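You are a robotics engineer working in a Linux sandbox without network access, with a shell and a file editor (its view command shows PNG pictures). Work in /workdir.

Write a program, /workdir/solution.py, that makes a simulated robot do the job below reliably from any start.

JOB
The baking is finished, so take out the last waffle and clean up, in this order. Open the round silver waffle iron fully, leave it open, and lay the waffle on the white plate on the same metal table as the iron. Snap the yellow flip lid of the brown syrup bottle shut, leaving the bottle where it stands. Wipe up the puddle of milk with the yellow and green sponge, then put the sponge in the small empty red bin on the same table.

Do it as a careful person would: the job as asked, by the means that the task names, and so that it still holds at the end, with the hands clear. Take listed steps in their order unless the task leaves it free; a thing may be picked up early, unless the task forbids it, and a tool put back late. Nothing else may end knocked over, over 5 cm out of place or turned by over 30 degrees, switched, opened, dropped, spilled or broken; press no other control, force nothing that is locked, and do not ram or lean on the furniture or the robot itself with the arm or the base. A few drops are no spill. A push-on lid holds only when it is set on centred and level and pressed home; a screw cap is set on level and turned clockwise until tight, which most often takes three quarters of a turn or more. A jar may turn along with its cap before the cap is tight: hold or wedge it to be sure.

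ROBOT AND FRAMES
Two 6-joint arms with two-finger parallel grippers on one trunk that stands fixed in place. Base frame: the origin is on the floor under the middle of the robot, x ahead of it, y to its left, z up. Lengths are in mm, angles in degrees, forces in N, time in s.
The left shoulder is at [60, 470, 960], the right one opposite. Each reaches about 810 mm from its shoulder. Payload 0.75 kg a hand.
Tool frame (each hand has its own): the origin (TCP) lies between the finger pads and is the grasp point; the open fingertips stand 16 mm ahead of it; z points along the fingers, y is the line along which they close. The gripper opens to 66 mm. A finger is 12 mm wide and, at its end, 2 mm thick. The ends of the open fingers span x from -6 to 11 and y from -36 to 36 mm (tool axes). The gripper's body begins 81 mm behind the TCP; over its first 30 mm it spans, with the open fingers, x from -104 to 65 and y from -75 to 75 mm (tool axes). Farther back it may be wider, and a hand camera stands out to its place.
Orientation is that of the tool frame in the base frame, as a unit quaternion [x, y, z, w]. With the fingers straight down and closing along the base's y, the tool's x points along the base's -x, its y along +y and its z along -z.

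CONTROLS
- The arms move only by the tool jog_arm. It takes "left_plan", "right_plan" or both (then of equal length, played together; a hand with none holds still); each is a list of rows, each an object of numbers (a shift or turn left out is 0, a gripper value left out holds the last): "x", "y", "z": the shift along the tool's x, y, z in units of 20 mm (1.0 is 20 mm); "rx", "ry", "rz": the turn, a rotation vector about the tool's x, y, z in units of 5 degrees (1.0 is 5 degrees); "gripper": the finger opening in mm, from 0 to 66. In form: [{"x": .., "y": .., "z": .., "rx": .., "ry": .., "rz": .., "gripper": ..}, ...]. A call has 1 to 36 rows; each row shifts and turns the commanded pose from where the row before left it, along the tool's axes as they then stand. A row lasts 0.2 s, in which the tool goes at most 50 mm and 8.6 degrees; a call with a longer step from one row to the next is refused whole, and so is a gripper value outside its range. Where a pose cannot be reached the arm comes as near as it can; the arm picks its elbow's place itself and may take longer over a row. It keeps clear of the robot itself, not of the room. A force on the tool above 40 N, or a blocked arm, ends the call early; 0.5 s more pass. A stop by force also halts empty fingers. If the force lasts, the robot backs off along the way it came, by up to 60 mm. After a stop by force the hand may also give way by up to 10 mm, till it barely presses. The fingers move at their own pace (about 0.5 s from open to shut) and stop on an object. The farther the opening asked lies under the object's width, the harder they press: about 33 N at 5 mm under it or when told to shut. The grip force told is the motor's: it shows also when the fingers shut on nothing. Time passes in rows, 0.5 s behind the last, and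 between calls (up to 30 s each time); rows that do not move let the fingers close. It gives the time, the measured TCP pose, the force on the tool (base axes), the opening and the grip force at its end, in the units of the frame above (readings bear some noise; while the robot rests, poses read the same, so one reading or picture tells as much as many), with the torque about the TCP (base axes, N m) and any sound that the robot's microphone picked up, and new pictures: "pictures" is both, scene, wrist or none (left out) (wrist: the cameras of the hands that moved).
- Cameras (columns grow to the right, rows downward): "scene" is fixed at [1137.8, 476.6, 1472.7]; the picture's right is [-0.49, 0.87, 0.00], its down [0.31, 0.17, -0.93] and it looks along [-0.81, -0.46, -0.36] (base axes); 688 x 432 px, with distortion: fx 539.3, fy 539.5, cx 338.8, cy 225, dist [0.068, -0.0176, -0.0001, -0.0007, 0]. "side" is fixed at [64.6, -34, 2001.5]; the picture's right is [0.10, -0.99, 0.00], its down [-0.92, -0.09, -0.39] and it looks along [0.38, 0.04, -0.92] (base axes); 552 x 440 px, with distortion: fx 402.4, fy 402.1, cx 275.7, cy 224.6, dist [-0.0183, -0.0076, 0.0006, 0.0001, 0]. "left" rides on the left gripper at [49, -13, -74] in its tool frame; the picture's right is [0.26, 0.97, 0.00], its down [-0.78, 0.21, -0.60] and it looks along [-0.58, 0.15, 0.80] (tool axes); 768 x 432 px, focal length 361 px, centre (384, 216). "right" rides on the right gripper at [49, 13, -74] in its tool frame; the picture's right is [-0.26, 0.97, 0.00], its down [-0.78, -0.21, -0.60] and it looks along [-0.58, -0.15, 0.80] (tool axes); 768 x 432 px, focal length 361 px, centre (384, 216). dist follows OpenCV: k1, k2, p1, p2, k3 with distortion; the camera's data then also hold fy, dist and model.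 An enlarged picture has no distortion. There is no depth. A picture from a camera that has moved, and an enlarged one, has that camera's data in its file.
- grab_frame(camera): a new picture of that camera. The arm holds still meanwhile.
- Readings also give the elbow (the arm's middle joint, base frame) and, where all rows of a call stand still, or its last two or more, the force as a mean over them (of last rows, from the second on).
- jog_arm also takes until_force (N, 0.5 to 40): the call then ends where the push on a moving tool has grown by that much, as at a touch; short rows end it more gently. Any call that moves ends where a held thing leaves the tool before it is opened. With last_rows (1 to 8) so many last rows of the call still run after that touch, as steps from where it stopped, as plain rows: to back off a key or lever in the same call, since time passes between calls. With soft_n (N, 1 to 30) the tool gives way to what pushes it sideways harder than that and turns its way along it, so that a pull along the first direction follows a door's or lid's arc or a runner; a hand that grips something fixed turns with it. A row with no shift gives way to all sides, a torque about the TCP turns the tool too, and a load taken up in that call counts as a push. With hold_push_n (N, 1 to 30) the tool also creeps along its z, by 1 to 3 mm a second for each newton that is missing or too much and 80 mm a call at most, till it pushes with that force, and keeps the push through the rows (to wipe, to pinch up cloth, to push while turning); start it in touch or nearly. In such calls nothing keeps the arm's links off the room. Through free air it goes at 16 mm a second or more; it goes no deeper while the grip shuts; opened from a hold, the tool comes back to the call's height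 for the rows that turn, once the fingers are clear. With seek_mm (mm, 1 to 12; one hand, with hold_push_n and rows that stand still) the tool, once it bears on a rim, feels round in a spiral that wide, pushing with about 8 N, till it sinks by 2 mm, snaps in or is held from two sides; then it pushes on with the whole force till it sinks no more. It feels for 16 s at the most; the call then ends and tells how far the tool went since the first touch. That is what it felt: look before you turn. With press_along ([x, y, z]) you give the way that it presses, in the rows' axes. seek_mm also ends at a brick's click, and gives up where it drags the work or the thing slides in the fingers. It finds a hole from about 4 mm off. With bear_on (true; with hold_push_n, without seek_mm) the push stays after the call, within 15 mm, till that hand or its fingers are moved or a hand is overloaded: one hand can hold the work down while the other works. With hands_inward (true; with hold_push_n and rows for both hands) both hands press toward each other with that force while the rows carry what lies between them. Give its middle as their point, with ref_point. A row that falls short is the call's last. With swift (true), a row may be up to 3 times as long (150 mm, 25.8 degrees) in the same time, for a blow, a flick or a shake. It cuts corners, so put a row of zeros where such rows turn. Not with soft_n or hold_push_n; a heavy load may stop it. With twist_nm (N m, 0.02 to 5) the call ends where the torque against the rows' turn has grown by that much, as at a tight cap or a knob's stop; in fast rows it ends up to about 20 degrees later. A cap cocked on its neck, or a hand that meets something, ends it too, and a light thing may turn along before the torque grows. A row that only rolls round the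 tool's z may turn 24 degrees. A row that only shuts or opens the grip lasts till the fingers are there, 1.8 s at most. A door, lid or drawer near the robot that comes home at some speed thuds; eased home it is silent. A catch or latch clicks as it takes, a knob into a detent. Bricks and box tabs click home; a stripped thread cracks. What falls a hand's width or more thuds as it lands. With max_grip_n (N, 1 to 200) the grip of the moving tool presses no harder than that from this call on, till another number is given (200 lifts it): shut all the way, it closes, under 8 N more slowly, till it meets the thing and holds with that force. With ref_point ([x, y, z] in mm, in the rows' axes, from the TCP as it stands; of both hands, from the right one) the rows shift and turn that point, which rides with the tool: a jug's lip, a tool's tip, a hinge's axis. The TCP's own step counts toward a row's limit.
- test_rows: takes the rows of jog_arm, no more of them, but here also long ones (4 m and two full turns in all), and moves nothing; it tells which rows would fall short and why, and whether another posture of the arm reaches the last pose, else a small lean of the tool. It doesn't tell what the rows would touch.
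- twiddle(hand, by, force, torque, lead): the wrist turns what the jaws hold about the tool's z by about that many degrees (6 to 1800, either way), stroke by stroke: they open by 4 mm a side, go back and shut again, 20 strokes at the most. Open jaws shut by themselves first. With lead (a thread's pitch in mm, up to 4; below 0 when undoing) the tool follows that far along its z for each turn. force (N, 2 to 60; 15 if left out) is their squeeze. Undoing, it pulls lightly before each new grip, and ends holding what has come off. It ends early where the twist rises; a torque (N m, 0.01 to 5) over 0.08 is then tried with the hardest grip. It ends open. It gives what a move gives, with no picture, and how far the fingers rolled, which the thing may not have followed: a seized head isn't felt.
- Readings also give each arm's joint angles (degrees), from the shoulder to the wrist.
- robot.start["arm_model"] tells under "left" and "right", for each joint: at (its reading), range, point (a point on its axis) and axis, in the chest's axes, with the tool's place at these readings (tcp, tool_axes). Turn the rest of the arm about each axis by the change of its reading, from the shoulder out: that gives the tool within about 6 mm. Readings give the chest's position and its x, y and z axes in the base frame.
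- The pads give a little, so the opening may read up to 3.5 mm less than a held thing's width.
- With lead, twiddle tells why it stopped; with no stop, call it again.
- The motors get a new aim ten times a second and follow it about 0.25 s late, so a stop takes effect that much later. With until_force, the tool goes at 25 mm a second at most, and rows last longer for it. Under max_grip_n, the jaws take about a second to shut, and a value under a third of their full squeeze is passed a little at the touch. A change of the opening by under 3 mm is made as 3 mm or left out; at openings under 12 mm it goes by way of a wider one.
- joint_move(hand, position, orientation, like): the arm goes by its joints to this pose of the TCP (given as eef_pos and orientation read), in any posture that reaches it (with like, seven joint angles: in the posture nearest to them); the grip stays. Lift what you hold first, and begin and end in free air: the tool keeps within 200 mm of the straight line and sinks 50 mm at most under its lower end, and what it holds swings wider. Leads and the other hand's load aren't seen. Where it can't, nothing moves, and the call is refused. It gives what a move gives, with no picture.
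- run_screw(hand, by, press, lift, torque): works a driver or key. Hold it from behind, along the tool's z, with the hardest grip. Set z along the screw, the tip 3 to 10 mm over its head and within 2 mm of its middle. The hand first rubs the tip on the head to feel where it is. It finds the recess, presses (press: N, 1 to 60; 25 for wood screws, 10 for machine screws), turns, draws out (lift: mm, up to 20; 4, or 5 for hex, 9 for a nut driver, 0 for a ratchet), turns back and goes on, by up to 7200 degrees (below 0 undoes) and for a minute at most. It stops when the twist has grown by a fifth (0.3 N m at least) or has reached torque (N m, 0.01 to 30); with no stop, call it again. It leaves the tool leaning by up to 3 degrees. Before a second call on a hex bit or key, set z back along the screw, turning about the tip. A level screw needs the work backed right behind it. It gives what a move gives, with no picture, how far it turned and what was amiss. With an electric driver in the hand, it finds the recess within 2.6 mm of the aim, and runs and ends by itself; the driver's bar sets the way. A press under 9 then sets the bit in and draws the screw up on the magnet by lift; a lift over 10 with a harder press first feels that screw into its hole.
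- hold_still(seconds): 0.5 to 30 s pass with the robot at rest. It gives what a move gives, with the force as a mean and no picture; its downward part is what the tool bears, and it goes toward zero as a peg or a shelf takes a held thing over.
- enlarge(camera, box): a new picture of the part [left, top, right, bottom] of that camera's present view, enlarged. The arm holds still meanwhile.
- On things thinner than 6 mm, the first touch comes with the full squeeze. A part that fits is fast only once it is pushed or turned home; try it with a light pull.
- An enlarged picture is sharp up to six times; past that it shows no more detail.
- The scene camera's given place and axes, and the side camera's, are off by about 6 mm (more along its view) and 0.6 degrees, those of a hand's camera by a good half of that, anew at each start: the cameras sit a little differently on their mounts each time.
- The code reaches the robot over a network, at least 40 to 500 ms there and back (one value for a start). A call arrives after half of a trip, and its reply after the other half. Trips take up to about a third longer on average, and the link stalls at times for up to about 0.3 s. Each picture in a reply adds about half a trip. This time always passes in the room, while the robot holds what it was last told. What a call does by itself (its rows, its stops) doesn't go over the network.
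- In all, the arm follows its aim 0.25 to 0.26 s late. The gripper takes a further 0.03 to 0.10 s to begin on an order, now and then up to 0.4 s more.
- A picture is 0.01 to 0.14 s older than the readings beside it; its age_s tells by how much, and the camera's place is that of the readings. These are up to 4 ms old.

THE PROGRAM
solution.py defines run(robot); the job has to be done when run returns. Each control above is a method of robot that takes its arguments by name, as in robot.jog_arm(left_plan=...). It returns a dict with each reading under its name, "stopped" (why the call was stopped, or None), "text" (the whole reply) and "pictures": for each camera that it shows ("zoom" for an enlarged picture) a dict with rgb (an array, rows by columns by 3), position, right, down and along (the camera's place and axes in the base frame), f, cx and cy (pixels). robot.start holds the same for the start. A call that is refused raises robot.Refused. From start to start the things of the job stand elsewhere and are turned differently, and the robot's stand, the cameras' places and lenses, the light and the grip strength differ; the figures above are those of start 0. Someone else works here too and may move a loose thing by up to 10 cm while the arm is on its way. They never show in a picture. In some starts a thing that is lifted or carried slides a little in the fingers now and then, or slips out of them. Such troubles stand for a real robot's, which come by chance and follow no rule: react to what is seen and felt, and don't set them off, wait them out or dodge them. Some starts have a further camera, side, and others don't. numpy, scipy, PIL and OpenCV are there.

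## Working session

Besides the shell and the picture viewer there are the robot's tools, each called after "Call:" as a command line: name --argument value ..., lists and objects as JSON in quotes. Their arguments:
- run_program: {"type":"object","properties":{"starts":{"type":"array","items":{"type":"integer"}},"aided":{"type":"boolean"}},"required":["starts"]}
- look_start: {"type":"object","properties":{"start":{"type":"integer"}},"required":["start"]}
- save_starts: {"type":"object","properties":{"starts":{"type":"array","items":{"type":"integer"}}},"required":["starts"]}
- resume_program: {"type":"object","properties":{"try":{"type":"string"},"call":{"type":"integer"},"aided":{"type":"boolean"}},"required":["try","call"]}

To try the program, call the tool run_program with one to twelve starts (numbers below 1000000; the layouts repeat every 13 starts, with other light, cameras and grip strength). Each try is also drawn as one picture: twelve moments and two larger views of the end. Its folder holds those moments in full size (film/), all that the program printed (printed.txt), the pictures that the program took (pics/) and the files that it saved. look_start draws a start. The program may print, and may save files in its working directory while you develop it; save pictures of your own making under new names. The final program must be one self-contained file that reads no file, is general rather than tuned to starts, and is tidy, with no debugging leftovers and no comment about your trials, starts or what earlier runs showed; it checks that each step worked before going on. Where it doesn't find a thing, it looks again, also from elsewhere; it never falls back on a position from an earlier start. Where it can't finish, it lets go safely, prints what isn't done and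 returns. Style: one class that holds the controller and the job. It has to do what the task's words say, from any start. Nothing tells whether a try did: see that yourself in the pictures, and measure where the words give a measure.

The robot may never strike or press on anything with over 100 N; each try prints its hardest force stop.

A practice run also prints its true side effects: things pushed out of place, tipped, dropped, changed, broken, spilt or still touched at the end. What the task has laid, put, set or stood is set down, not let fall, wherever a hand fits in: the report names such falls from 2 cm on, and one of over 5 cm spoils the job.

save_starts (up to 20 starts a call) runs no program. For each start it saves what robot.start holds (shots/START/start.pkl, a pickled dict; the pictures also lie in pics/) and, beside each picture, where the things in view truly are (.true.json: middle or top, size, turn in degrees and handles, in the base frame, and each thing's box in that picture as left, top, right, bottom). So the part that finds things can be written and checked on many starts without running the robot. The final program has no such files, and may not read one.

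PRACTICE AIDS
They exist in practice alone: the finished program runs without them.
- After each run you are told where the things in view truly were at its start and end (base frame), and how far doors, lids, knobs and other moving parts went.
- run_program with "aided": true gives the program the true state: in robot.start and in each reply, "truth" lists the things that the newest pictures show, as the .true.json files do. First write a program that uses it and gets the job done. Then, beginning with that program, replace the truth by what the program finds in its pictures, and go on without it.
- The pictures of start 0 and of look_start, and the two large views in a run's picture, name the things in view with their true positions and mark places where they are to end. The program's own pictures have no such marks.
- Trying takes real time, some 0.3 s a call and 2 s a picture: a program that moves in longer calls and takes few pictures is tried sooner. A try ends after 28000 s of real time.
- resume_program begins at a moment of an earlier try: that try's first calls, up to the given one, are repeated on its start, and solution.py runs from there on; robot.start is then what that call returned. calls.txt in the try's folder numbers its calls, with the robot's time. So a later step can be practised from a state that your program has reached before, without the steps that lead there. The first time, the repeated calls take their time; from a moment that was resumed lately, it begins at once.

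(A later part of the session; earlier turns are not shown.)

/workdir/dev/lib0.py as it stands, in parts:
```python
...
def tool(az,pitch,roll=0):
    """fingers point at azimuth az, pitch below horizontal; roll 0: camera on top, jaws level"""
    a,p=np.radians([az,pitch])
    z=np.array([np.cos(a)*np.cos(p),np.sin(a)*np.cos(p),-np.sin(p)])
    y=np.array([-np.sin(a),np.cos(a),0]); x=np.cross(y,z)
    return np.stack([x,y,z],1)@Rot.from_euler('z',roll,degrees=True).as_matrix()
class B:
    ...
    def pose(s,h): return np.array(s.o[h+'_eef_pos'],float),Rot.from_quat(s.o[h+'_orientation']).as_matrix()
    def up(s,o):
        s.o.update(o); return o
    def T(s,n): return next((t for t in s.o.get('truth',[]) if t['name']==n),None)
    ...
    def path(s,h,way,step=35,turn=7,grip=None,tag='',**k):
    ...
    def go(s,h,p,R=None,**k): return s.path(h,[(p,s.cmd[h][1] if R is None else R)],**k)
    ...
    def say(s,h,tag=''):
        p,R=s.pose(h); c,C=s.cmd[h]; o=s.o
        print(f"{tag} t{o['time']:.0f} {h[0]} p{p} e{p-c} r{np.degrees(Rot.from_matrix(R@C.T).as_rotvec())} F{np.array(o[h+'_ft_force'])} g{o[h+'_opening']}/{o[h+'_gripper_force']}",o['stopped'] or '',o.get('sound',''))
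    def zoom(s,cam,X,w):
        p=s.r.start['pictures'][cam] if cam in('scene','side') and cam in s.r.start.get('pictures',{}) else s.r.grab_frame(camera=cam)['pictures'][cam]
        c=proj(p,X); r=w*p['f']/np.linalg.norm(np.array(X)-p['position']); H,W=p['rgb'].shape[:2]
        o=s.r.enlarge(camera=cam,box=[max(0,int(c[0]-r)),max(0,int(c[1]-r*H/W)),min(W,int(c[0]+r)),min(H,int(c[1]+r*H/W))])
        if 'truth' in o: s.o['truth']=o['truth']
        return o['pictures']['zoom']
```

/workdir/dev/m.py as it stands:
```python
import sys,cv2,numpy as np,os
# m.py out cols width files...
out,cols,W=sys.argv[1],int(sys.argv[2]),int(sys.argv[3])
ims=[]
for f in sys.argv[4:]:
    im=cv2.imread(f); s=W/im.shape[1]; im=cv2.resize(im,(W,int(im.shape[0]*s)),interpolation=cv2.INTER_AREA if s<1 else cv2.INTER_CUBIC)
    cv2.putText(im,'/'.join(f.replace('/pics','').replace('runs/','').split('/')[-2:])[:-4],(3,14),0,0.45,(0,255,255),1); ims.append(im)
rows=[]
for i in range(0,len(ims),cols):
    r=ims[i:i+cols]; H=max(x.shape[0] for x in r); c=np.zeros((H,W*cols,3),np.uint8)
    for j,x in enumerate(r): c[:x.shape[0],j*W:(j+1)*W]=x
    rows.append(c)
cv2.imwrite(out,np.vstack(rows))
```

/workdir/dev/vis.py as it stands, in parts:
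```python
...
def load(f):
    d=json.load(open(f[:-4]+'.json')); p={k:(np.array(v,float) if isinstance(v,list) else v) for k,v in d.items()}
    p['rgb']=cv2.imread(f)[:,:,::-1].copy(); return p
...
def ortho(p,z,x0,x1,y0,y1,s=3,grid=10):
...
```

Call:
run_program --starts '[34]' --aided true

```text
start 34: the program ran to its end; ended at 26 s after 19 calls; force stops 0; side effects: sponge was laid on the spill, not wiped over it; picture: runs/007_start34/film.png
truly, at the start (base frame, mm): waffle iron lid middle [480.0, -100.0, 925.0], turned to -0.0 degrees (shut 0.0, open 100.0); side plate middle [385.0, 133.0, 860.0], turned -84.0 degrees; maple flavour bottle flip lid middle [340.0, -164.0, 1037.0], turned to 70.0 degrees (shut 0.0, open 150.0); sponge middle [370.0, -360.0, 866.0]; red bin top [505.0, -310.0, 854.0], turned -90.0 degrees; maple flavour bottle middle [340.0, -180.0, 933.0], turned 0.0 degrees; small bin middle [505.0, -310.0, 878.0], turned -90.0 degrees
truly, at the end (base frame, mm): waffle iron lid middle [667.0, -100.0, 1027.0], turned to 100.0 degrees (shut 0.0, open 100.0); waffle middle [511.0, -94.0, 897.0]; side plate middle [385.0, 133.0, 860.0], turned -84.0 degrees; maple flavour bottle flip lid middle [340.0, -159.0, 1037.0], turned to 82.8 degrees (shut 0.0, open 150.0); sponge middle [370.0, -360.0, 866.0]; red bin top [505.0, -310.0, 854.0], turned -90.0 degrees; maple flavour bottle middle [340.0, -179.0, 933.0], turned -2.0 degrees; browning dial middle [694.0, -101.0, 1012.0], turned to 0.0 degrees (shut 0.0, open 240.0); waffle iron middle [505.0, -93.0, 876.0], turned -92.0 degrees; small bin middle [505.0, -310.0, 878.0], turned -90.0 degrees; front pull cord middle [627.0, -18.0, 958.0]; rear pull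 cord middle [629.0, -4.0, 960.0]; lid pull block middle [631.0, 40.0, 868.0], turned -88.0 degrees; paper towel middle [728.0, -290.0, 850.0], its own corners [[558.0, -180.0, 850.0], [558.0, -400.0, 850.0], [898.0, -400.0, 850.0], [898.0, -180.0, 850.0]], 100% lying open; paper towel middle [758.0, -68.0, 853.0], its own corners [[573.0, 65.0, 850.0], [575.0, -202.0, 851.0], [947.0, -204.0, 850.0], [950.0, 65.0, 854.0]], 99% lying open; waffle iron cord middle [773.0, -70.0, 862.0]
truly, parts that move: waffle iron lid turns from 0 (shut) to 100 (open) degrees: -0 at the start, -0 to 100 on the way, 100 at the end; maple flavour bottle flip lid turns from 0 (shut) to 150 (open) degrees: 70 at the start, 70 to 82.8 on the way, 82.8 at the end; browning dial turns from 0 (shut) to 240 (open) degrees: 0 at the start, 0 to 0 on the way, 0 at the end
 t4 r p[ 291.8 -100.3  923. ] e[ 1.8 -0.3  3. ] r[0.1 0.4 0.1] F[0.3 4.1 4.5] g0.0/23.1  
 t5 r p[325.2 -99.7 910.4] e[ 0.2 -3.7  0.4] r[-0.8  0.2  0.2] F[ -3.3 -10.5   5.9] g0.0/22.9  
 t7 r p[338.6 -95.1 908.5] e[-3.1 -1.8 -0.5] r[-0.7 -0.2  0.2] F[ -9.4 -12.7   6.9] g0.0/22.5  
 t8 r p[341.  -96.1 915. ] e[ -2.   -2.8 -20. ] r[-2.7  0.5  0.4] F[ -2.1   2.1 -12.5] g0.0/22.6  
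5 0.1 []
 t10 r p[348.9 -94.  958.7] e[ -2.5   0.1 -18.9] r[-2.2  0.8 -0.1] F[ -3.7   6.3 -11.1] g0.0/22.6  
15 9.6 []
 t12 r p[ 372.1  -94.2 1017.8] e[ -5.7   1.1 -20.3] r[-2.4  0.8  0.2] F[ -6.3  -1.1 -11.2] g0.0/23.1  
30 23.2 []
 t14 r p[ 415.1  -91.9 1070.5] e[ -4.    4.5 -19.9] r[-2.4  1.   0.3] F[-4.   0.2 -9. ] g0.0/23.2  
45 36.9 []
 t16 r p[ 467.5  -97.  1124.9] e[-4.9  0.3 -5.5] r[-0.8  0.2  0.2] F[-11.3 -10.8  -6. ] g0.0/22.9  
60 53.8 []
 t18 r p[ 528.5  -96.1 1151.7] e[-4.6  1.6 -2.6] r[-0.4  0.2  0.3] F[-13.8 -11.2  -7.6] g0.0/23.2  
75 69.0 []
 t20 r p[ 571.9  -96.3 1162.2] e[-3.8  1.6  1.8] r[-0.4 -0.1  0.2] F[-13.7  -8.5  -2.2] g0.0/23.0  
85 79.1 []
 t21 r p[ 592.8  -96.7 1164.3] e[-4.4  1.3  3.8] r[-0.4 -0.1  0.2] F[-14.1  -9.4  -2.7] g0.0/23.1  
90 83.8 []
 t22 r p[ 614.7  -97.2 1160.3] e[-4.1  0.9  1.7] r[-0.4 -0.3 -0.2] F[-12.4  -7.7  -4.6] g0.0/23.2  
95 92.3 []
 t23 r p[ 637.2  -96.2 1148.8] e[-2.9  2.  -5.9] r[-1.2  0.7 -0.1] F[-18.9 -10.9  -6.3] g0.0/22.6  
100 100.0 []
 t25 r p[ 486.2 -194.5 1115.5] e[  6.2   5.5 -14.5] r[-0.9  0.8 -0.1] F[15.5 10.5  6.9] g0.0/22.8  
{'name': 'waffle iron lid', 'centre': [667.0, -100.0, 1027.0], 'handles': [[689.0, -100.0, 1147.0]], 'moves': 'turns', 'axis': [0.04, 1.0, 0.0], 'pivot': [627.0, -98.0, 906.0], 'now': 100.0, 'shut_open': [0.0, 100.0]}
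{'name': 'waffle', 'centre': [511.0, -94.0, 897.0], 'corners': [[596.0, -90.0, 897.0], [494.0, -10.0, 897.0], [426.0, -96.0, 897.0], [528.0, -176.0, 897.0]], 'top_z': 904.0}
{'name': 'waffle iron', 'centre': [505.0, -93.0, 876.0], 'size': [208.0, 262.0, 52.0], 'yaw': -92.0, 'tilt': 0, 'foot_top_z': [850.0, 903.0]}
{'name': 'waffle iron cord', 'centre': [773.0, -70.0, 862.0], 'corners': [[891.0, -55.0, 864.0], [879.0, -25.0, 853.0], [637.0, -128.0, 870.0], [637.0, -128.0, 870.0]], 'top_z': 870.0}
```

```bash
cd /workdir && python3 dev/m.py view/a.png 3 600 runs/007_start34/pics/*zoom.png runs/007_start34/pics/002_right.png
```

```text
(no output)
```

View /workdir/view/a.png

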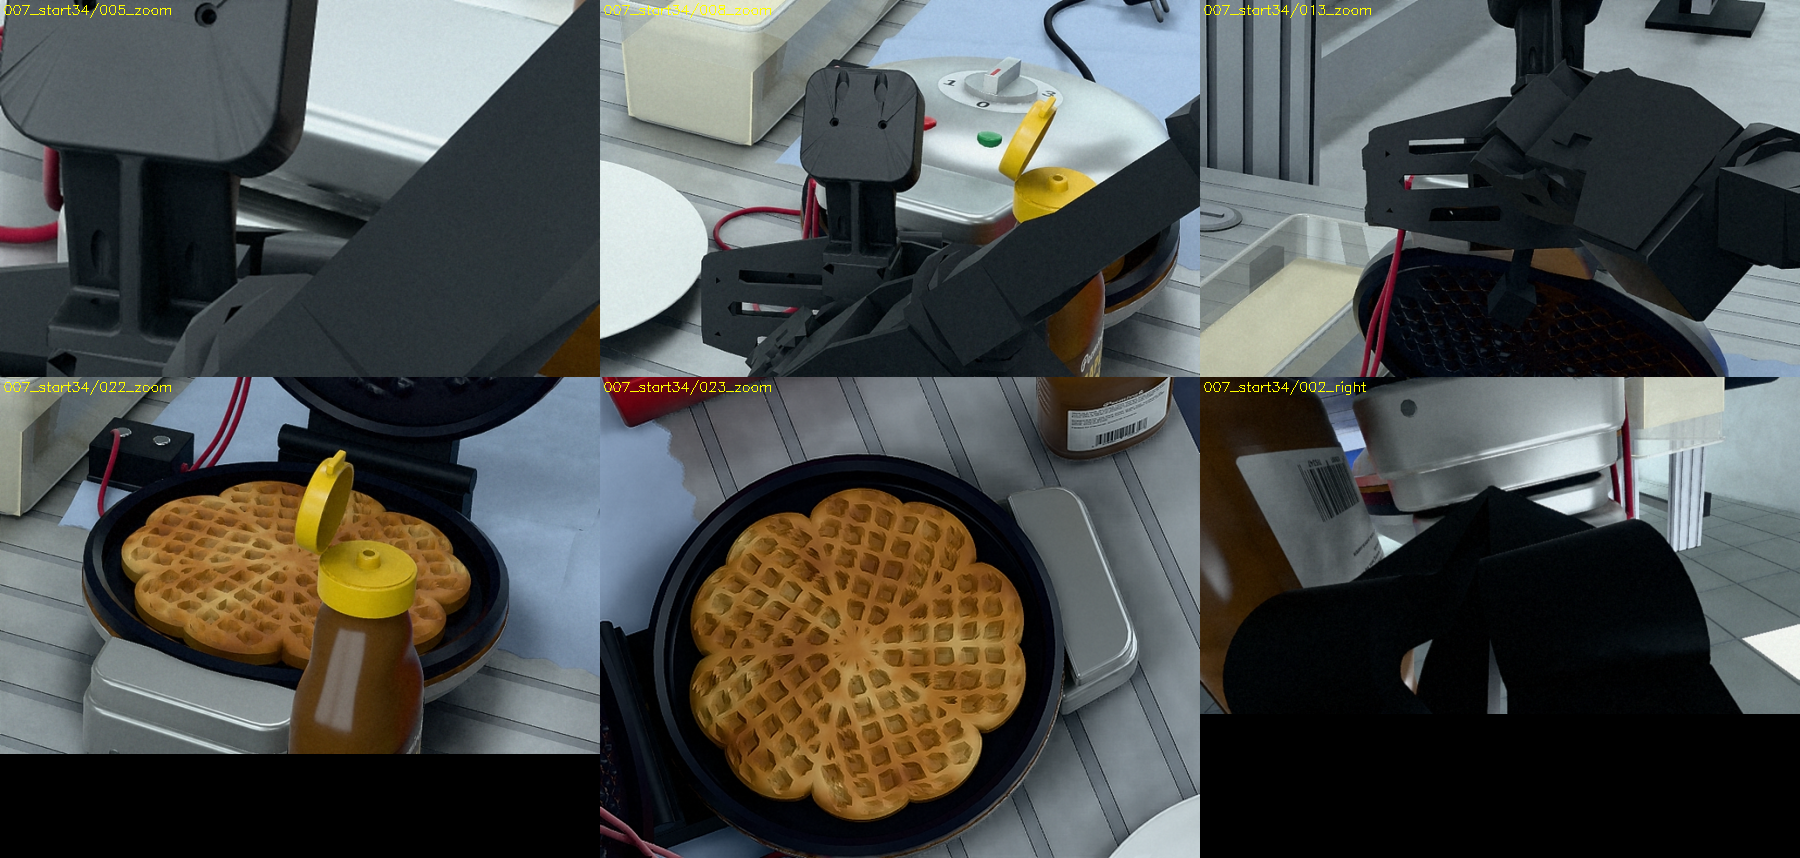

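```bash
cd /workdir/dev && python3 -c "
from vis import *
a=ortho(load('../runs/007_start34/pics/023_zoom.png'),903,380,630,-220,30,3.5)
b=ortho(load('../runs/007_start34/pics/022_zoom.png'),903,380,630,-220,30,3.5)
cv2.imwrite('../view/a.png',np.hstack([a,b]))"; cat ../runs/007_start34/calls.txt | tr '\n' ';'
```

```text
1 4.2 s jog_arm;2 5.4 s jog_arm;3 6.9 s jog_arm;4 7.0 s enlarge;5 8.3 s jog_arm;6 9.9 s jog_arm;7 10.0 s enlarge;8 12.1 s jog_arm;9 14.1 s jog_arm;10 16.1 s jog_arm;11 16.2 s enlarge;12 18.2 s jog_arm;13 19.8 s jog_arm;14 21.0 s jog_arm;15 22.2 s jog_arm;16 23.4 s jog_arm;17 25.4 s jog_arm;18 25.6 s enlarge;19 25.8 s enlarge;
```

View /workdir/view/a.png

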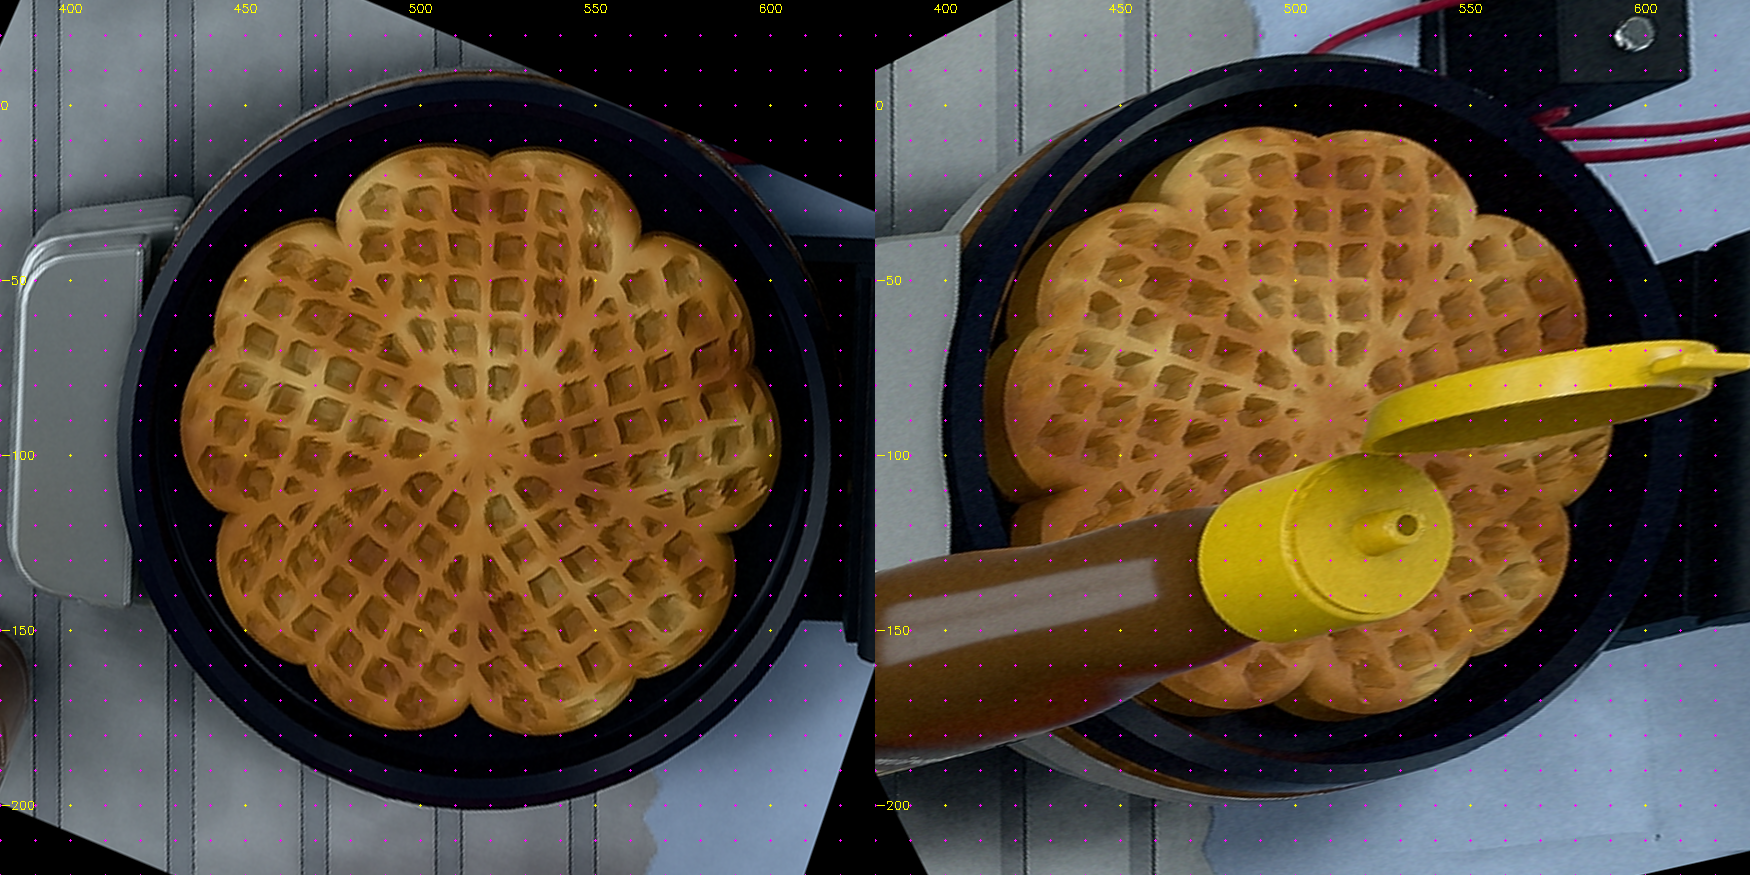

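```bash
cd /workdir && cat > dev/e1.py <<'E'
def arc(th,pt=(357,916),y=-80):
    a=np.radians(th); x,z=pt[0]-606,pt[1]-906
    return np.array([606+x*np.cos(a)+z*np.sin(a),y,906-x*np.sin(a)+z*np.cos(a)])
TIP=np.array([2,33,16.])
def run(robot):
    b=B(robot); h='right'
    b.path(h,[([250,-300,1150],tool(40,80,-20)),([230,-110,1100],tool(15,50,-70)),([290,-85,945],tool(5,10,-90))])
    R=tool(5,10,-90)
    b.go(h,np.array([335,-82,905])-R@TIP,R,step=15,pictures='wrist')
    b.go(h,np.array([358,-80,905])-R@TIP,R,step=5,pictures='wrist')
    for th,az,pi,dz in [(5,5,10,18),(15,5,10,18),(8,5,10,0),(15,5,10,18),(23,5,10,18),(30,5,12,18),(38,8,12,18),(45,12,15,15),(53,18,20,10),(60,25,25,5),(53,25,25,0),(65,28,25,5),(75,32,25,0),(85,32,22,0),(80,32,22,0),(90,32,20,0),(85,32,22,0),(95,32,18,0),(90,32,20,0),(100,32,15,0),(103,32,15,0)]:
        R=tool(az,pi,-90); o=b.go(h,arc(th)-R@TIP+[0,0,dz],R,step=10,tag=f'{th}'); L=b.T('waffle iron lid'); p,Rm=b.pose(h); d=p+Rm@TIP-L['pivot']
        print('   ',L['now'],L['pivot'],'tip r %.1f a %.1f'%(np.hypot(d[0],d[2]),np.degrees(np.arctan2(d[2],-d[0]))),[l for l in o['text'].split('\n') if 'ound' in l or 'hud' in l])
        if th in(30,75,100): b.zoom('scene',arc(th),100)
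    b.go(h,[480,-200,1180],tool(32,40,-60),pictures='both')
    b.go(h,[300,-400,1180],tool(15,80,0))
    for i in range(3): b.up(robot.hold_still(seconds=1)); b.say(h)
E
cat dev/lib0.py dev/e1.py > solution.py
```

```text
(no output)
```

Call:
run_program --starts '[42]' --aided true

```text
start 42: the program ran to its end; ended at 54 s after 32 calls; force stops 0; side effects: sponge was laid on the spill, not wiped over it; picture: runs/008_start42/film.png
truly, at the start (base frame, mm): waffle iron lid middle [480.0, -100.0, 925.0], turned to -0.0 degrees (shut 0.0, open 100.0); side plate middle [414.0, 192.0, 860.0], turned -152.0 degrees; maple flavour bottle flip lid middle [340.0, -164.0, 1037.0], turned to 70.0 degrees (shut 0.0, open 150.0); sponge middle [353.0, -369.0, 866.0]; red bin top [496.0, -324.0, 854.0], turned 2.0 degrees; maple flavour bottle middle [340.0, -180.0, 933.0], turned 0.0 degrees; small bin middle [496.0, -324.0, 878.0], turned 2.0 degrees
truly, at the end (base frame, mm): waffle iron lid middle [496.0, -107.0, 930.0], turned to 2.6 degrees (shut 0.0, open 100.0); side plate middle [414.0, 192.0, 860.0], turned -152.0 degrees; maple flavour bottle flip lid middle [340.0, -164.0, 1037.0], turned to 70.0 degrees (shut 0.0, open 150.0); sponge middle [353.0, -369.0, 866.0]; red bin top [496.0, -324.0, 854.0], turned 2.0 degrees; maple flavour bottle middle [340.0, -180.0, 933.0], turned 0.0 degrees; small bin middle [496.0, -324.0, 878.0], turned 2.0 degrees; browning dial middle [507.0, -107.0, 959.0], turned to 0.0 degrees (shut 0.0, open 240.0)
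truly, parts that move: waffle iron lid turns from 0 (shut) to 100 (open) degrees: -0 at the start, -0 to 100 on the way, 2.6 at the end; maple flavour bottle flip lid turns from 0 (shut) to 150 (open) degrees: 70 at the start, 70 to 70 on the way, 70 at the end; browning dial turns from 0 (shut) to 240 (open) degrees: 0 at the start, 0 to 0 on the way, 0 at the end
 252.7 a 45.6 []
53 t24 r p[ 456.2  -73.3 1140.7] e[ -3.8   6.  -16.7] r[-1.7  0.9  0.2] F[-6.8 -3.2 -7.3] g65.9/0.1  
    49.7 [616.0, -99.0, 906.0] tip r 252.3 a 51.8 []
60 t25 r p[ 484.7  -77.7 1162.4] e[-4.1  0.7 -5.9] r[-1.1  0.3  0. ] F[-12.4 -12.9  -6.6] g65.9/0.1  
    57.6 [616.0, -99.0, 906.0] tip r 255.4 a 59.4 []
53 t27 r p[ 462.4  -74.5 1142.8] e[-0.4  3.9 -4.7] r[-1.  -0.  -0.1] F[ 4.6 10.7  9.5] g65.8/0.1  
    50.8 [616.0, -99.0, 906.0] tip r 251.5 a 52.7 []
65 t29 r p[ 504.7  -76.4 1172.4] e[-3.7  2.1 -5.2] r[-0.8  0.3  0.2] F[-14.2 -13.3 -10.1] g65.9/0.1  
    62.6 [616.0, -99.0, 906.0] tip r 254.8 a 64.4 []
75 t30 r p[ 545.7  -75.8 1183.6] e[-4.   2.8 -2.2] r[-0.9 -0.   0.3] F[-16.5 -13.   -8.3] g65.9/0.1  
    72.5 [616.0, -99.0, 906.0] tip r 250.6 a 74.1 []
85 t32 r p[ 587.6  -78.2 1191.4] e[-3.5  1.4 -0.1] r[-0.7  0.1  0.2] F[-18.2 -12.7  -7.5] g65.7/0.1  
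    82.7 [616.0, -99.0, 906.0] tip r 250.1 a 84.2 []
80 t34 r p[ 572.4  -77.7 1189.1] e[ 2.9  1.9 -0.4] r[-0.6 -0.4  0.1] F[15.1 11.8 13.9] g65.2/0.1  
    79.2 [616.0, -99.0, 906.0] tip r 249.8 a 80.7 []
90 t35 r p[ 609.8  -79.4 1192.4] e[-2.   0.9  0.9] r[-0.7 -0.4  0.1] F[-20.2 -15.   -9.9] g65.7/0.1  
    88.2 [616.0, -99.0, 906.0] tip r 250.0 a 89.6 []
85 t37 r p[ 594.2  -78.6 1191.1] e[ 3.1  1.  -0.4] r[-0.3 -0.9  0.2] F[16.9 12.6 14.8] g65.0/0.0  
    84.4 [616.0, -99.0, 906.0] tip r 249.2 a 85.8 []
95 t38 r p[ 630.2  -81.1 1192.4] e[-2.1 -0.1  2.9] r[-0.8 -0.4  0.1] F[-19.5 -13.   -6.2] g65.5/0.1  
    93.3 [616.0, -99.0, 906.0] tip r 250.9 a 94.5 []
90 t40 r p[ 616.2  -80.3 1191.8] e[ 4.4 -0.   0.3] r[-0.6 -0.9 -0. ] F[19.9 12.9 14. ] g65.0/0.1  
    89.8 [616.0, -99.0, 906.0] tip r 249.4 a 91.2 []
100 t42 r p[ 650.   -82.7 1190.5] e[-2.2 -0.7  5. ] r[-0.7 -0.5  0.1] F[-19.9 -13.1  -4.7] g65.4/0.1  
    98.4 [616.0, -99.0, 906.0] tip r 251.9 a 99.4 []
103 t43 r p[ 660.6  -78.9 1189.7] e[-4.2  3.1  7.3] r[-0.1 -0.7  0.4] F[-26.1 -15.5  -8.2] g65.7/0.1  
    100.0 [619.0, -98.0, 906.0] tip r 252.6 a 101.2 []
 t45 r p[ 485.3 -194.6 1169.7] e[  5.3   5.4 -10.3] r[-1.4  0.3  0.5] F[13.2  8.8  6.8] g65.9/0.1  
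 t49 r p[ 304.5 -398.9 1178.1] e[ 4.5  1.1 -1.9] r[-0.4 -0.1  0.7] F[8.9 4.  8.7] g65.9/0.1  
 t51 r p[ 303.2 -399.8 1177.7] e[ 3.2  0.2 -2.3] r[-0.3  0.3  0.3] F[7.4 2.2 4.6] g65.9/0.1  
 t52 r p[ 303.  -399.8 1177.7] e[ 3.   0.2 -2.3] r[-0.3  0.3  0.3] F[6.2 2.8 4.2] g65.9/0.1  
 t54 r p[ 302.8 -399.9 1177.6] e[ 2.8  0.1 -2.4] r[-0.4  0.5  0.3] F[7.1 2.7 3.3] g65.9/0.0
```

```bash
cd /workdir && head -32 runs/008_start42/printed.txt | cut -c1-95; python3 dev/m.py view/a.png 3 600 runs/008_start42/pics/*zoom.png runs/008_start42/pics/00[12]_right.png $(ls runs/008_start42/pics/*scene.png | tail -1)
```

```text
 t5 r p[290.6 -84.3 946. ] e[0.6 0.7 1. ] r[-0.3  0.1 -0. ] F[-0.4 -0.6  3.7] g65.9/0.1  
 t6 r p[325.5 -83.6 938.9] e[ 0.7 -2.7 -1.4] r[-1.  -0.2 -0.3] F[ -3.4 -12.3   5.2] g65.9/0.0  
 t8 r p[343.5 -81.2 939.1] e[-4.3 -2.3 -1.2] r[-1.1 -0.1 -0. ] F[-12.5 -16.1   5.5] g65.9/0.1  
5 t10 r p[348.7 -80.6 967.5] e[  0.   -1.7 -23.4] r[-3.3  0.5  0. ] F[ -0.7   0.3 -13.9] g65.9/
    3.6 [608.0, -100.0, 906.0] tip r 250.9 a 6.0 []
15 t12 r p[ 356.7  -79.7 1008.6] e[ -1.2  -0.8 -24.8] r[-3.4  0.8 -0.3] F[ -2.7  -1.8 -12.6] g6
    12.8 [608.0, -100.0, 906.0] tip r 250.9 a 15.6 []
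8 t14 r p[351.  -79.4 983.7] e[ 0.3 -0.5 -2.1] r[-0.7  0.4 -0.3] F[-0.6  0.4  3.9] g65.9/0.1  
    7.2 [608.0, -100.0, 906.0] tip r 250.7 a 9.7 []
15 t16 r p[ 356.4  -78.5 1008.9] e[ -1.5   0.4 -24.5] r[-3.3  0.8  0. ] F[ -2.3   1.1 -13.1] g6
    12.9 [608.0, -100.0, 906.0] tip r 251.2 a 15.6 []
23 t17 r p[ 368.3  -78.  1042.4] e[ -2.2   0.9 -23.4] r[-3.4  0.8 -0.2] F[ -5.8  -2.7 -10.5] g6
    20.9 [608.0, -100.0, 906.0] tip r 251.3 a 23.7 []
30 t19 r p[ 384.   -75.6 1069.5] e[ -2.4   3.2 -23.3] r[-3.   1.  -0.1] F[ -3.2  -1.8 -10.8] g6
    27.8 [609.0, -100.0, 906.0] tip r 251.6 a 30.5 []
38 t21 r p[ 404.6  -74.  1098.3] e[ -2.4   5.2 -22.5] r[-2.8  0.8  0. ] F[-4.2 -0.1 -9.9] g65.9
    35.9 [611.0, -100.0, 906.0] tip r 252.4 a 38.4 []
45 t22 r p[ 427.3  -74.3 1122.5] e[ -2.5   5.2 -17.7] r[-2.5  0.6  0.1] F[-6.5 -2.2 -6.1] g65.9
    43.2 [611.0, -100.0, 906.0] tip r 252.7 a 45.6 []
53 t24 r p[ 456.2  -73.3 1140.7] e[ -3.8   6.  -16.7] r[-1.7  0.9  0.2] F[-6.8 -3.2 -7.3] g65.9
    49.7 [616.0, -99.0, 906.0] tip r 252.3 a 51.8 []
60 t25 r p[ 484.7  -77.7 1162.4] e[-4.1  0.7 -5.9] r[-1.1  0.3  0. ] F[-12.4 -12.9  -6.6] g65.9
    57.6 [616.0, -99.0, 906.0] tip r 255.4 a 59.4 []
53 t27 r p[ 462.4  -74.5 1142.8] e[-0.4  3.9 -4.7] r[-1.  -0.  -0.1] F[ 4.6 10.7  9.5] g65.8/0.
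    50.8 [616.0, -99.0, 906.0] tip r 251.5 a 52.7 []
65 t29 r p[ 504.7  -76.4 1172.4] e[-3.7  2.1 -5.2] r[-0.8  0.3  0.2] F[-14.2 -13.3 -10.1] g65.9
    62.6 [616.0, -99.0, 906.0] tip r 254.8 a 64.4 []
75 t30 r p[ 545.7  -75.8 1183.6] e[-4.   2.8 -2.2] r[-0.9 -0.   0.3] F[-16.5 -13.   -8.3] g65.9
    72.5 [616.0, -99.0, 906.0] tip r 250.6 a 74.1 []
85 t32 r p[ 587.6  -78.2 1191.4] e[-3.5  1.4 -0.1] r[-0.7  0.1  0.2] F[-18.2 -12.7  -7.5] g65.7
    82.7 [616.0, -99.0, 906.0] tip r 250.1 a 84.2 []
80 t34 r p[ 572.4  -77.7 1189.1] e[ 2.9  1.9 -0.4] r[-0.6 -0.4  0.1] F[15.1 11.8 13.9] g65.2/0.[ WARN:0@0.061] global loadsave.cpp:275 findDecoder imread_('runs/008_start42/pics/00[12]_right.png'): can't open/read file: check file path/integrity
Traceback (most recent call last):
  File "/workdir/dev/m.py", line 6, in <module>
    im=cv2.imread(f); s=W/im.shape[1]; im=cv2.resize(im,(W,int(im.shape[0]*s)),interpolation=cv2.INTER_AREA if s<1 else cv2.INTER_CUBIC)
                          ^^^^^^^^
AttributeError: 'NoneType' object has no attribute 'shape'
```

View /workdir/view/a.png

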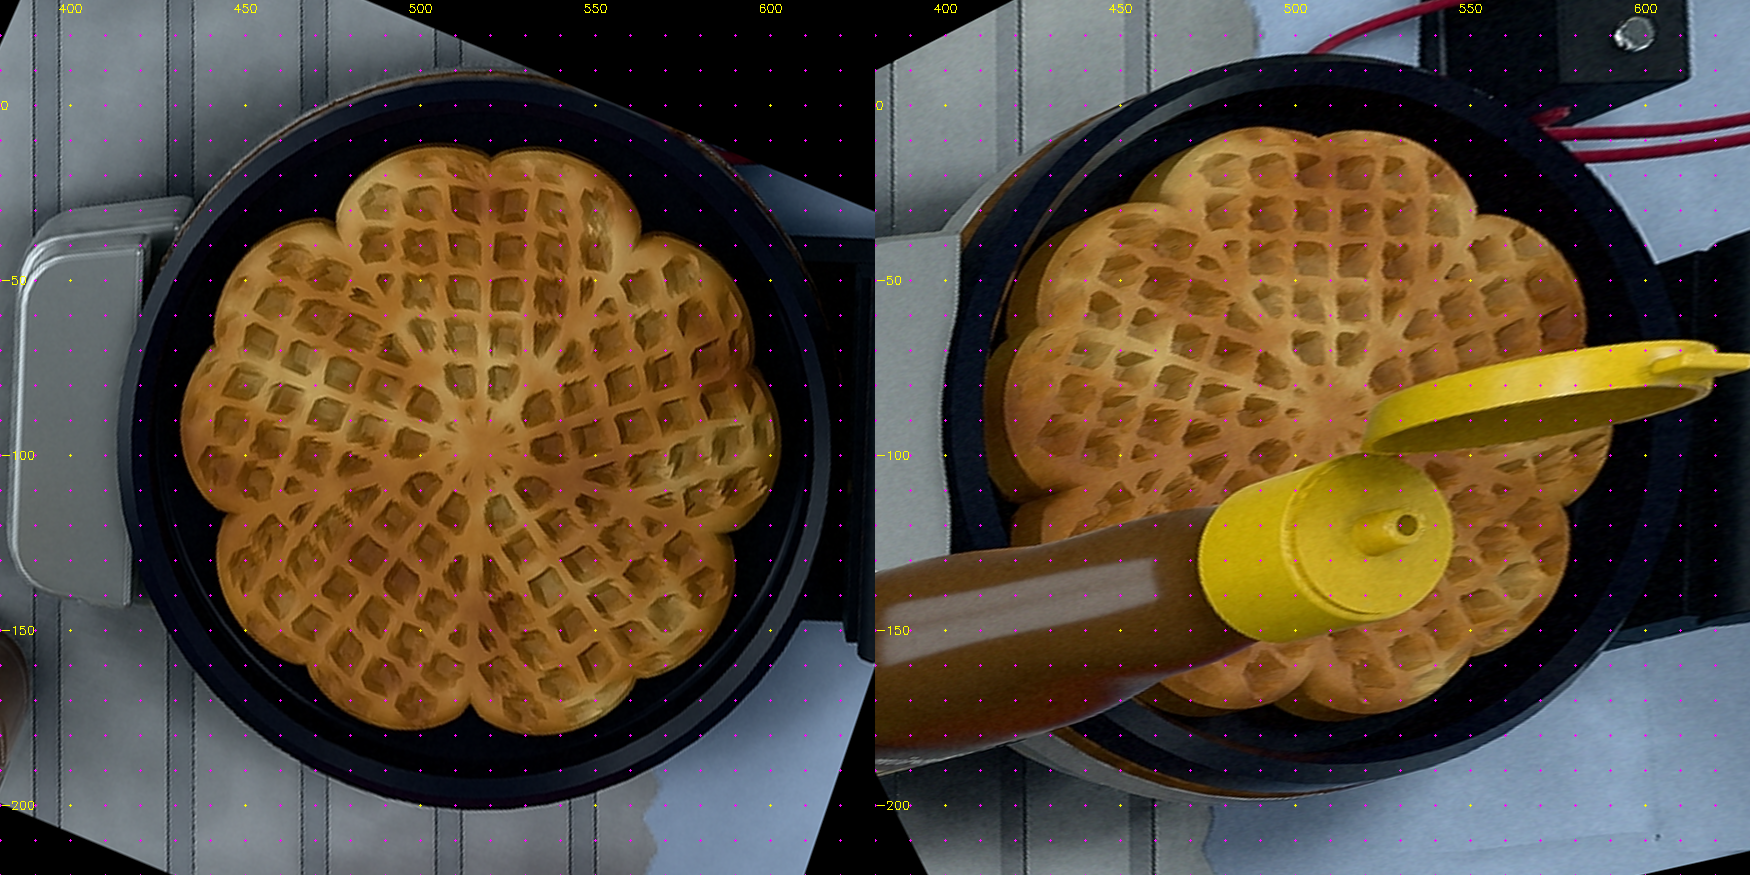

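```bash
cd /workdir && rm -f view/a.png; sed -i 's/^ims=\[\]/if os.path.exists(out): os.remove(out)\nims=[]/' dev/m.py; python3 dev/m.py view/a.png 3 520 runs/008_start42/pics/*zoom.png $(ls runs/008_start42/pics/*_right.png | sed -n 2,3p) $(ls runs/008_start42/pics/*scene.png | tail -1); cat runs/008_start42/calls.txt | tr '\n' ';'
```

```text
1 5.1 s jog_arm;2 6.4 s jog_arm;3 8.2 s jog_arm;4 10.3 s jog_arm;5 12.0 s jog_arm;6 13.8 s jog_arm;7 15.5 s jog_arm;8 17.1 s jog_arm;9 18.7 s jog_arm;10 18.9 s enlarge;11 20.6 s jog_arm;12 21.9 s jog_arm;13 23.5 s jog_arm;14 25.1 s jog_arm;15 26.6 s jog_arm;16 28.6 s jog_arm;17 30.3 s jog_arm;18 30.6 s enlarge;19 32.4 s jog_arm;20 33.7 s jog_arm;21 35.4 s jog_arm;22 36.8 s jog_arm;23 38.5 s jog_arm;24 39.8 s jog_arm;25 41.6 s jog_arm;26 41.8 s enlarge;27 43.1 s jog_arm;28 45.3 s jog_arm;29 48.9 s jog_arm;30 50.7 s hold_still;31 52.4 s hold_still;32 54.1 s hold_still;
```

View /workdir/view/a.png

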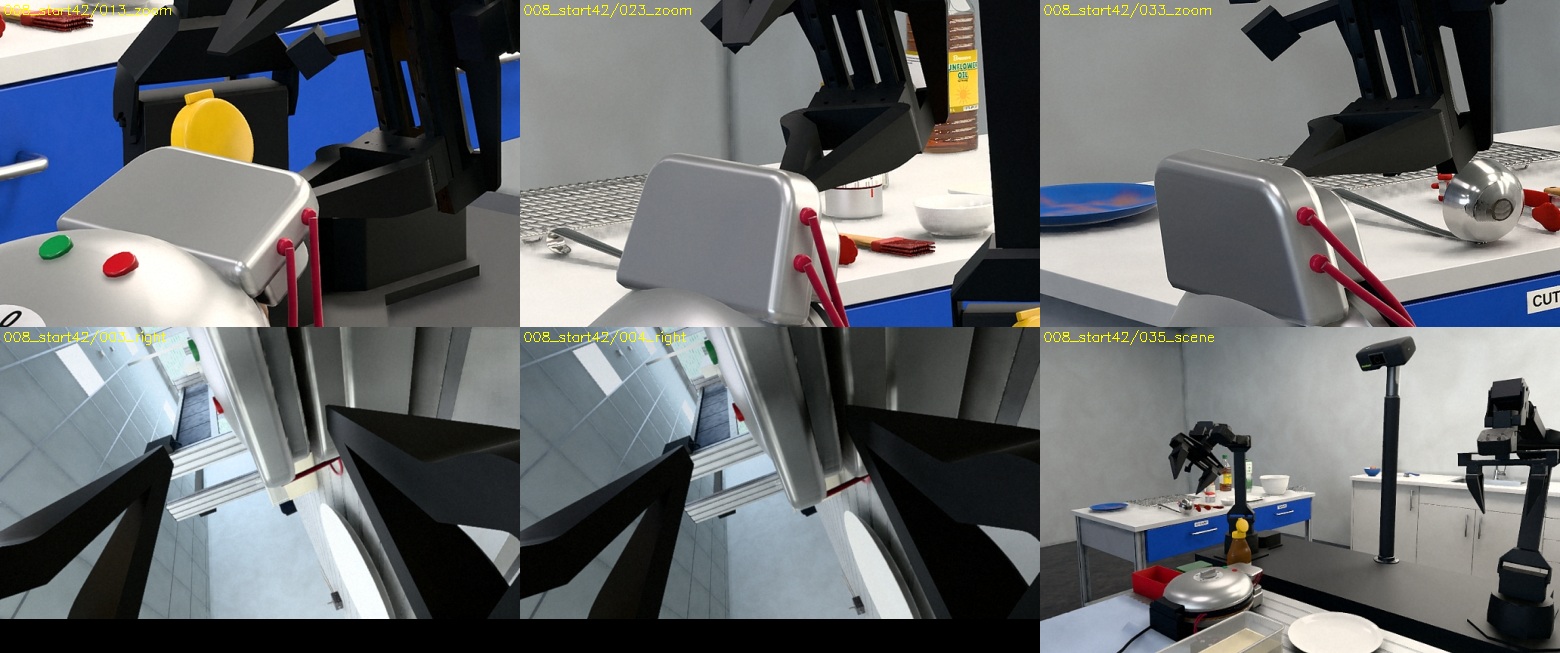

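```bash
cd /workdir && cat > dev/e2.py <<'E'
TIP=np.array([2,33,16.])
def W(b):
    w=b.T('waffle'); L=b.T('waffle iron lid')
    print('    W',w and (w['centre'],w['top_z'],[c[2] for c in w['corners']]),'lid',L and (L['now'],L['pivot']))
def run(robot):
    b=B(robot); h='right'
    p,R=b.pose(h)
    b.go(h,p+[-5,0,45],R,step=10); W(b)
    b.path(h,[([480,-200,1220],tool(32,40,-60)),([300,-400,1180],tool(15,80,0))],pictures='scene'); W(b)
    h='left'; c=np.array(b.T('waffle')['centre']); az=-52; u=tool(az,0)[:,2]
    R=tool(az,55,-90)
    def tip(r,z): return np.r_[(c+u*r)[:2],z]
    b.path(h,[([350,200,1150],tool(-45,70,-50)),(tip(-92,980)-R@TIP,R)],pictures='wrist')
    for r,z in [(-90,920),(-90,900),(-90,885),(-82,880),(-74,880),(-66,880)]:
        b.go(h,tip(r,z)-R@TIP,R,step=6,pictures='wrist',tag=f'{r} {z}'); p,Rm=b.pose(h); t=p+Rm@TIP; print('    tip',round((t-c)@u,1),round(t[2],1)); W(b)
        b.zoom('scene',tip(-70,910),80)
E
cat dev/lib0.py dev/e2.py > solution.py
```

```text
(no output)
```

Call:
resume_program --try "008_start42" --call 27 --aided true

```text
start 42: the program ran to its end; ended at 68 s after 21 calls; force stops 0; side effects: waffle iron is still touched; waffle is still touched; sponge was laid on the spill, not wiped over it; picture: runs/009_start42/film.png
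truly, at the start (base frame, mm): waffle iron lid middle [480.0, -100.0, 925.0], turned to -0.0 degrees (shut 0.0, open 100.0); side plate middle [414.0, 192.0, 860.0], turned -152.0 degrees; maple flavour bottle flip lid middle [340.0, -164.0, 1037.0], turned to 70.0 degrees (shut 0.0, open 150.0); sponge middle [353.0, -369.0, 866.0]; red bin top [496.0, -324.0, 854.0], turned 2.0 degrees; maple flavour bottle middle [340.0, -180.0, 933.0], turned 0.0 degrees; small bin middle [496.0, -324.0, 878.0], turned 2.0 degrees
truly, at the end (base frame, mm): waffle iron lid middle [661.0, -98.0, 1027.0], turned to 100.0 degrees (shut 0.0, open 100.0); waffle middle [512.0, -112.0, 897.0]; side plate middle [414.0, 192.0, 860.0], turned -152.0 degrees; maple flavour bottle flip lid middle [340.0, -164.0, 1037.0], turned to 70.0 degrees (shut 0.0, open 150.0); sponge middle [353.0, -369.0, 866.0]; red bin top [496.0, -324.0, 854.0], turned 2.0 degrees; waffle iron middle [499.0, -104.0, 876.0], turned -88.0 degrees; front pull cord middle [620.0, -18.0, 957.0]; rear pull cord middle [622.0, -4.0, 959.0]; maple flavour bottle middle [340.0, -180.0, 933.0], turned 0.0 degrees; lid pull block middle [630.0, 40.0, 868.0], turned -89.0 degrees; browning dial middle [688.0, -98.0, 1012.0], turned to 0.0 degrees (shut 0.0, open 240.0); small bin middle [496.0, -324.0, 878.0], turned 2.0 degrees; paper towel middle [756.0, -68.0, 852.0], its own corners [[560.0, 63.0, 850.0], [575.0, -206.0, 851.0], [947.0, -204.0, 850.0], [949.0, 65.0, 854.0]], 100% lying open; waffle iron cord middle [769.0, -69.0, 862.0]; batter tub middle [708.0, 137.0, 895.0], turned -90.0 degrees
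truly, parts that move: waffle iron lid turns from 0 (shut) to 100 (open) degrees: -0 at the start, -0 to 100 on the way, 100 at the end; maple flavour bottle flip lid turns from 0 (shut) to 150 (open) degrees: 70 at the start, 70 to 70 on the way, 70 at the end; browning dial turns from 0 (shut) to 240 (open) degrees: 0 at the start, 0 to 0 on the way, 0 at the end
 t45 r p[ 660.8  -80.  1209.9] e[  5.   -1.1 -24.6] r[-0.5  1.  -0.3] F[-8.9 -6.  -1.8] g65.9/0.0  
    W None lid (100.0, [619.0, -98.0, 906.0])
 t50 r p[ 305.7 -399.2 1161.5] e[  5.7   0.8 -18.5] r[-0.2  0.7  0.2] F[10.7  3.8  9. ] g65.9/0.0  
    W ([504.0, -103.0, 897.0], 904.0, [897.0, 897.0, 897.0, 897.0]) lid (100.0, [620.0, -99.0, 906.0])
 t54 l p[ 459.4  -39.  1005.3] e[-0.5  4.3 -6.7] r[1.3 0.4 0.1] F[-15.3  19.9  -5.3] g65.9/0.2  
-90 920 t57 l p[462.8 -43.7 951. ] e[ 1.6  1.2 -1. ] r[ 0.4 -0.2 -0.1] F[ 2.8 -4.7  6.5] g65.9/0.0  
    tip -90.1 919.0
    W ([504.0, -103.0, 897.0], 904.0, [897.0, 897.0, 897.0, 897.0]) lid (100.0, [620.0, -99.0, 906.0])
-90 900 t59 l p[462.8 -44.3 933.1] e[1.6 0.6 1.1] r[ 0.3 -0.3 -0. ] F[ 4.6 -6.5  8.7] g65.8/0.1  
    tip -89.5 901.1
    W ([504.0, -103.0, 897.0], 904.0, [897.0, 897.0, 897.0, 897.0]) lid (100.0, [620.0, -99.0, 906.0])
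-90 885 t62 l p[465.3 -46.6 931.1] e[ 4.1 -1.7 14.1] r[-0.9 -1.3 -0.2] F[ 5.9 -8.2 17. ] g65.2/0.1  
    tip -85.3 898.6
    W ([504.0, -103.0, 897.0], 904.0, [897.0, 897.0, 897.0, 897.0]) lid (100.0, [620.0, -99.0, 906.0])
-82 880 t63 l p[468.9 -50.9 928.1] e[ 2.8  0.3 16.1] r[-1.  -1.4 -0.1] F[-13.5  17.9  10.3] g65.2/0.1  
    tip -79.6 895.5
    W ([505.0, -104.0, 897.0], 904.0, [897.0, 897.0, 897.0, 897.0]) lid (100.0, [620.0, -99.0, 906.0])
-74 880 t65 l p[473.7 -55.6 925.2] e[ 2.7  1.9 13.2] r[-0.6 -1.1 -0. ] F[-16.4  21.6   7.3] g65.7/0.0  
    tip -73.2 892.8
    W ([507.0, -107.0, 897.0], 904.0, [897.0, 897.0, 897.0, 897.0]) lid (100.0, [620.0, -99.0, 906.0])
-66 880 t67 l p[478.6 -62.4 924.9] e[ 2.7  1.4 12.9] r[-0.6 -1.1 -0. ] F[-17.6  23.1   8.6] g65.8/0.1  
    tip -64.8 892.5
    W ([511.0, -112.0, 897.0], 904.0, [897.0, 897.0, 897.0, 897.0]) lid (100.0, [621.0, -100.0, 906.0])
```

```bash
cd /workdir && python3 dev/m.py view/a.png 3 600 $(ls runs/009_start42/pics/*zoom.png | tail -5 | sed -n '1p;3p;5p') $(ls runs/009_start42/pics/*_left.png | tail -7 | sed -n '1p;3p;7p'); tail -22 runs/009_start42/calls.txt | tr '\n' ';'
```

```text
27 43.1 s jog_arm;28 44.7 s jog_arm;29 49.6 s jog_arm;30 53.9 s jog_arm;31 57.0 s jog_arm;32 57.3 s grab_frame;33 57.7 s enlarge;34 59.3 s jog_arm;35 59.7 s grab_frame;36 60.0 s enlarge;37 61.5 s jog_arm;38 61.8 s grab_frame;39 62.1 s enlarge;40 63.4 s jog_arm;41 63.8 s grab_frame;42 64.1 s enlarge;43 65.4 s jog_arm;44 65.7 s grab_frame;45 66.1 s enlarge;46 67.3 s jog_arm;47 67.7 s grab_frame;48 68.0 s enlarge;
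```

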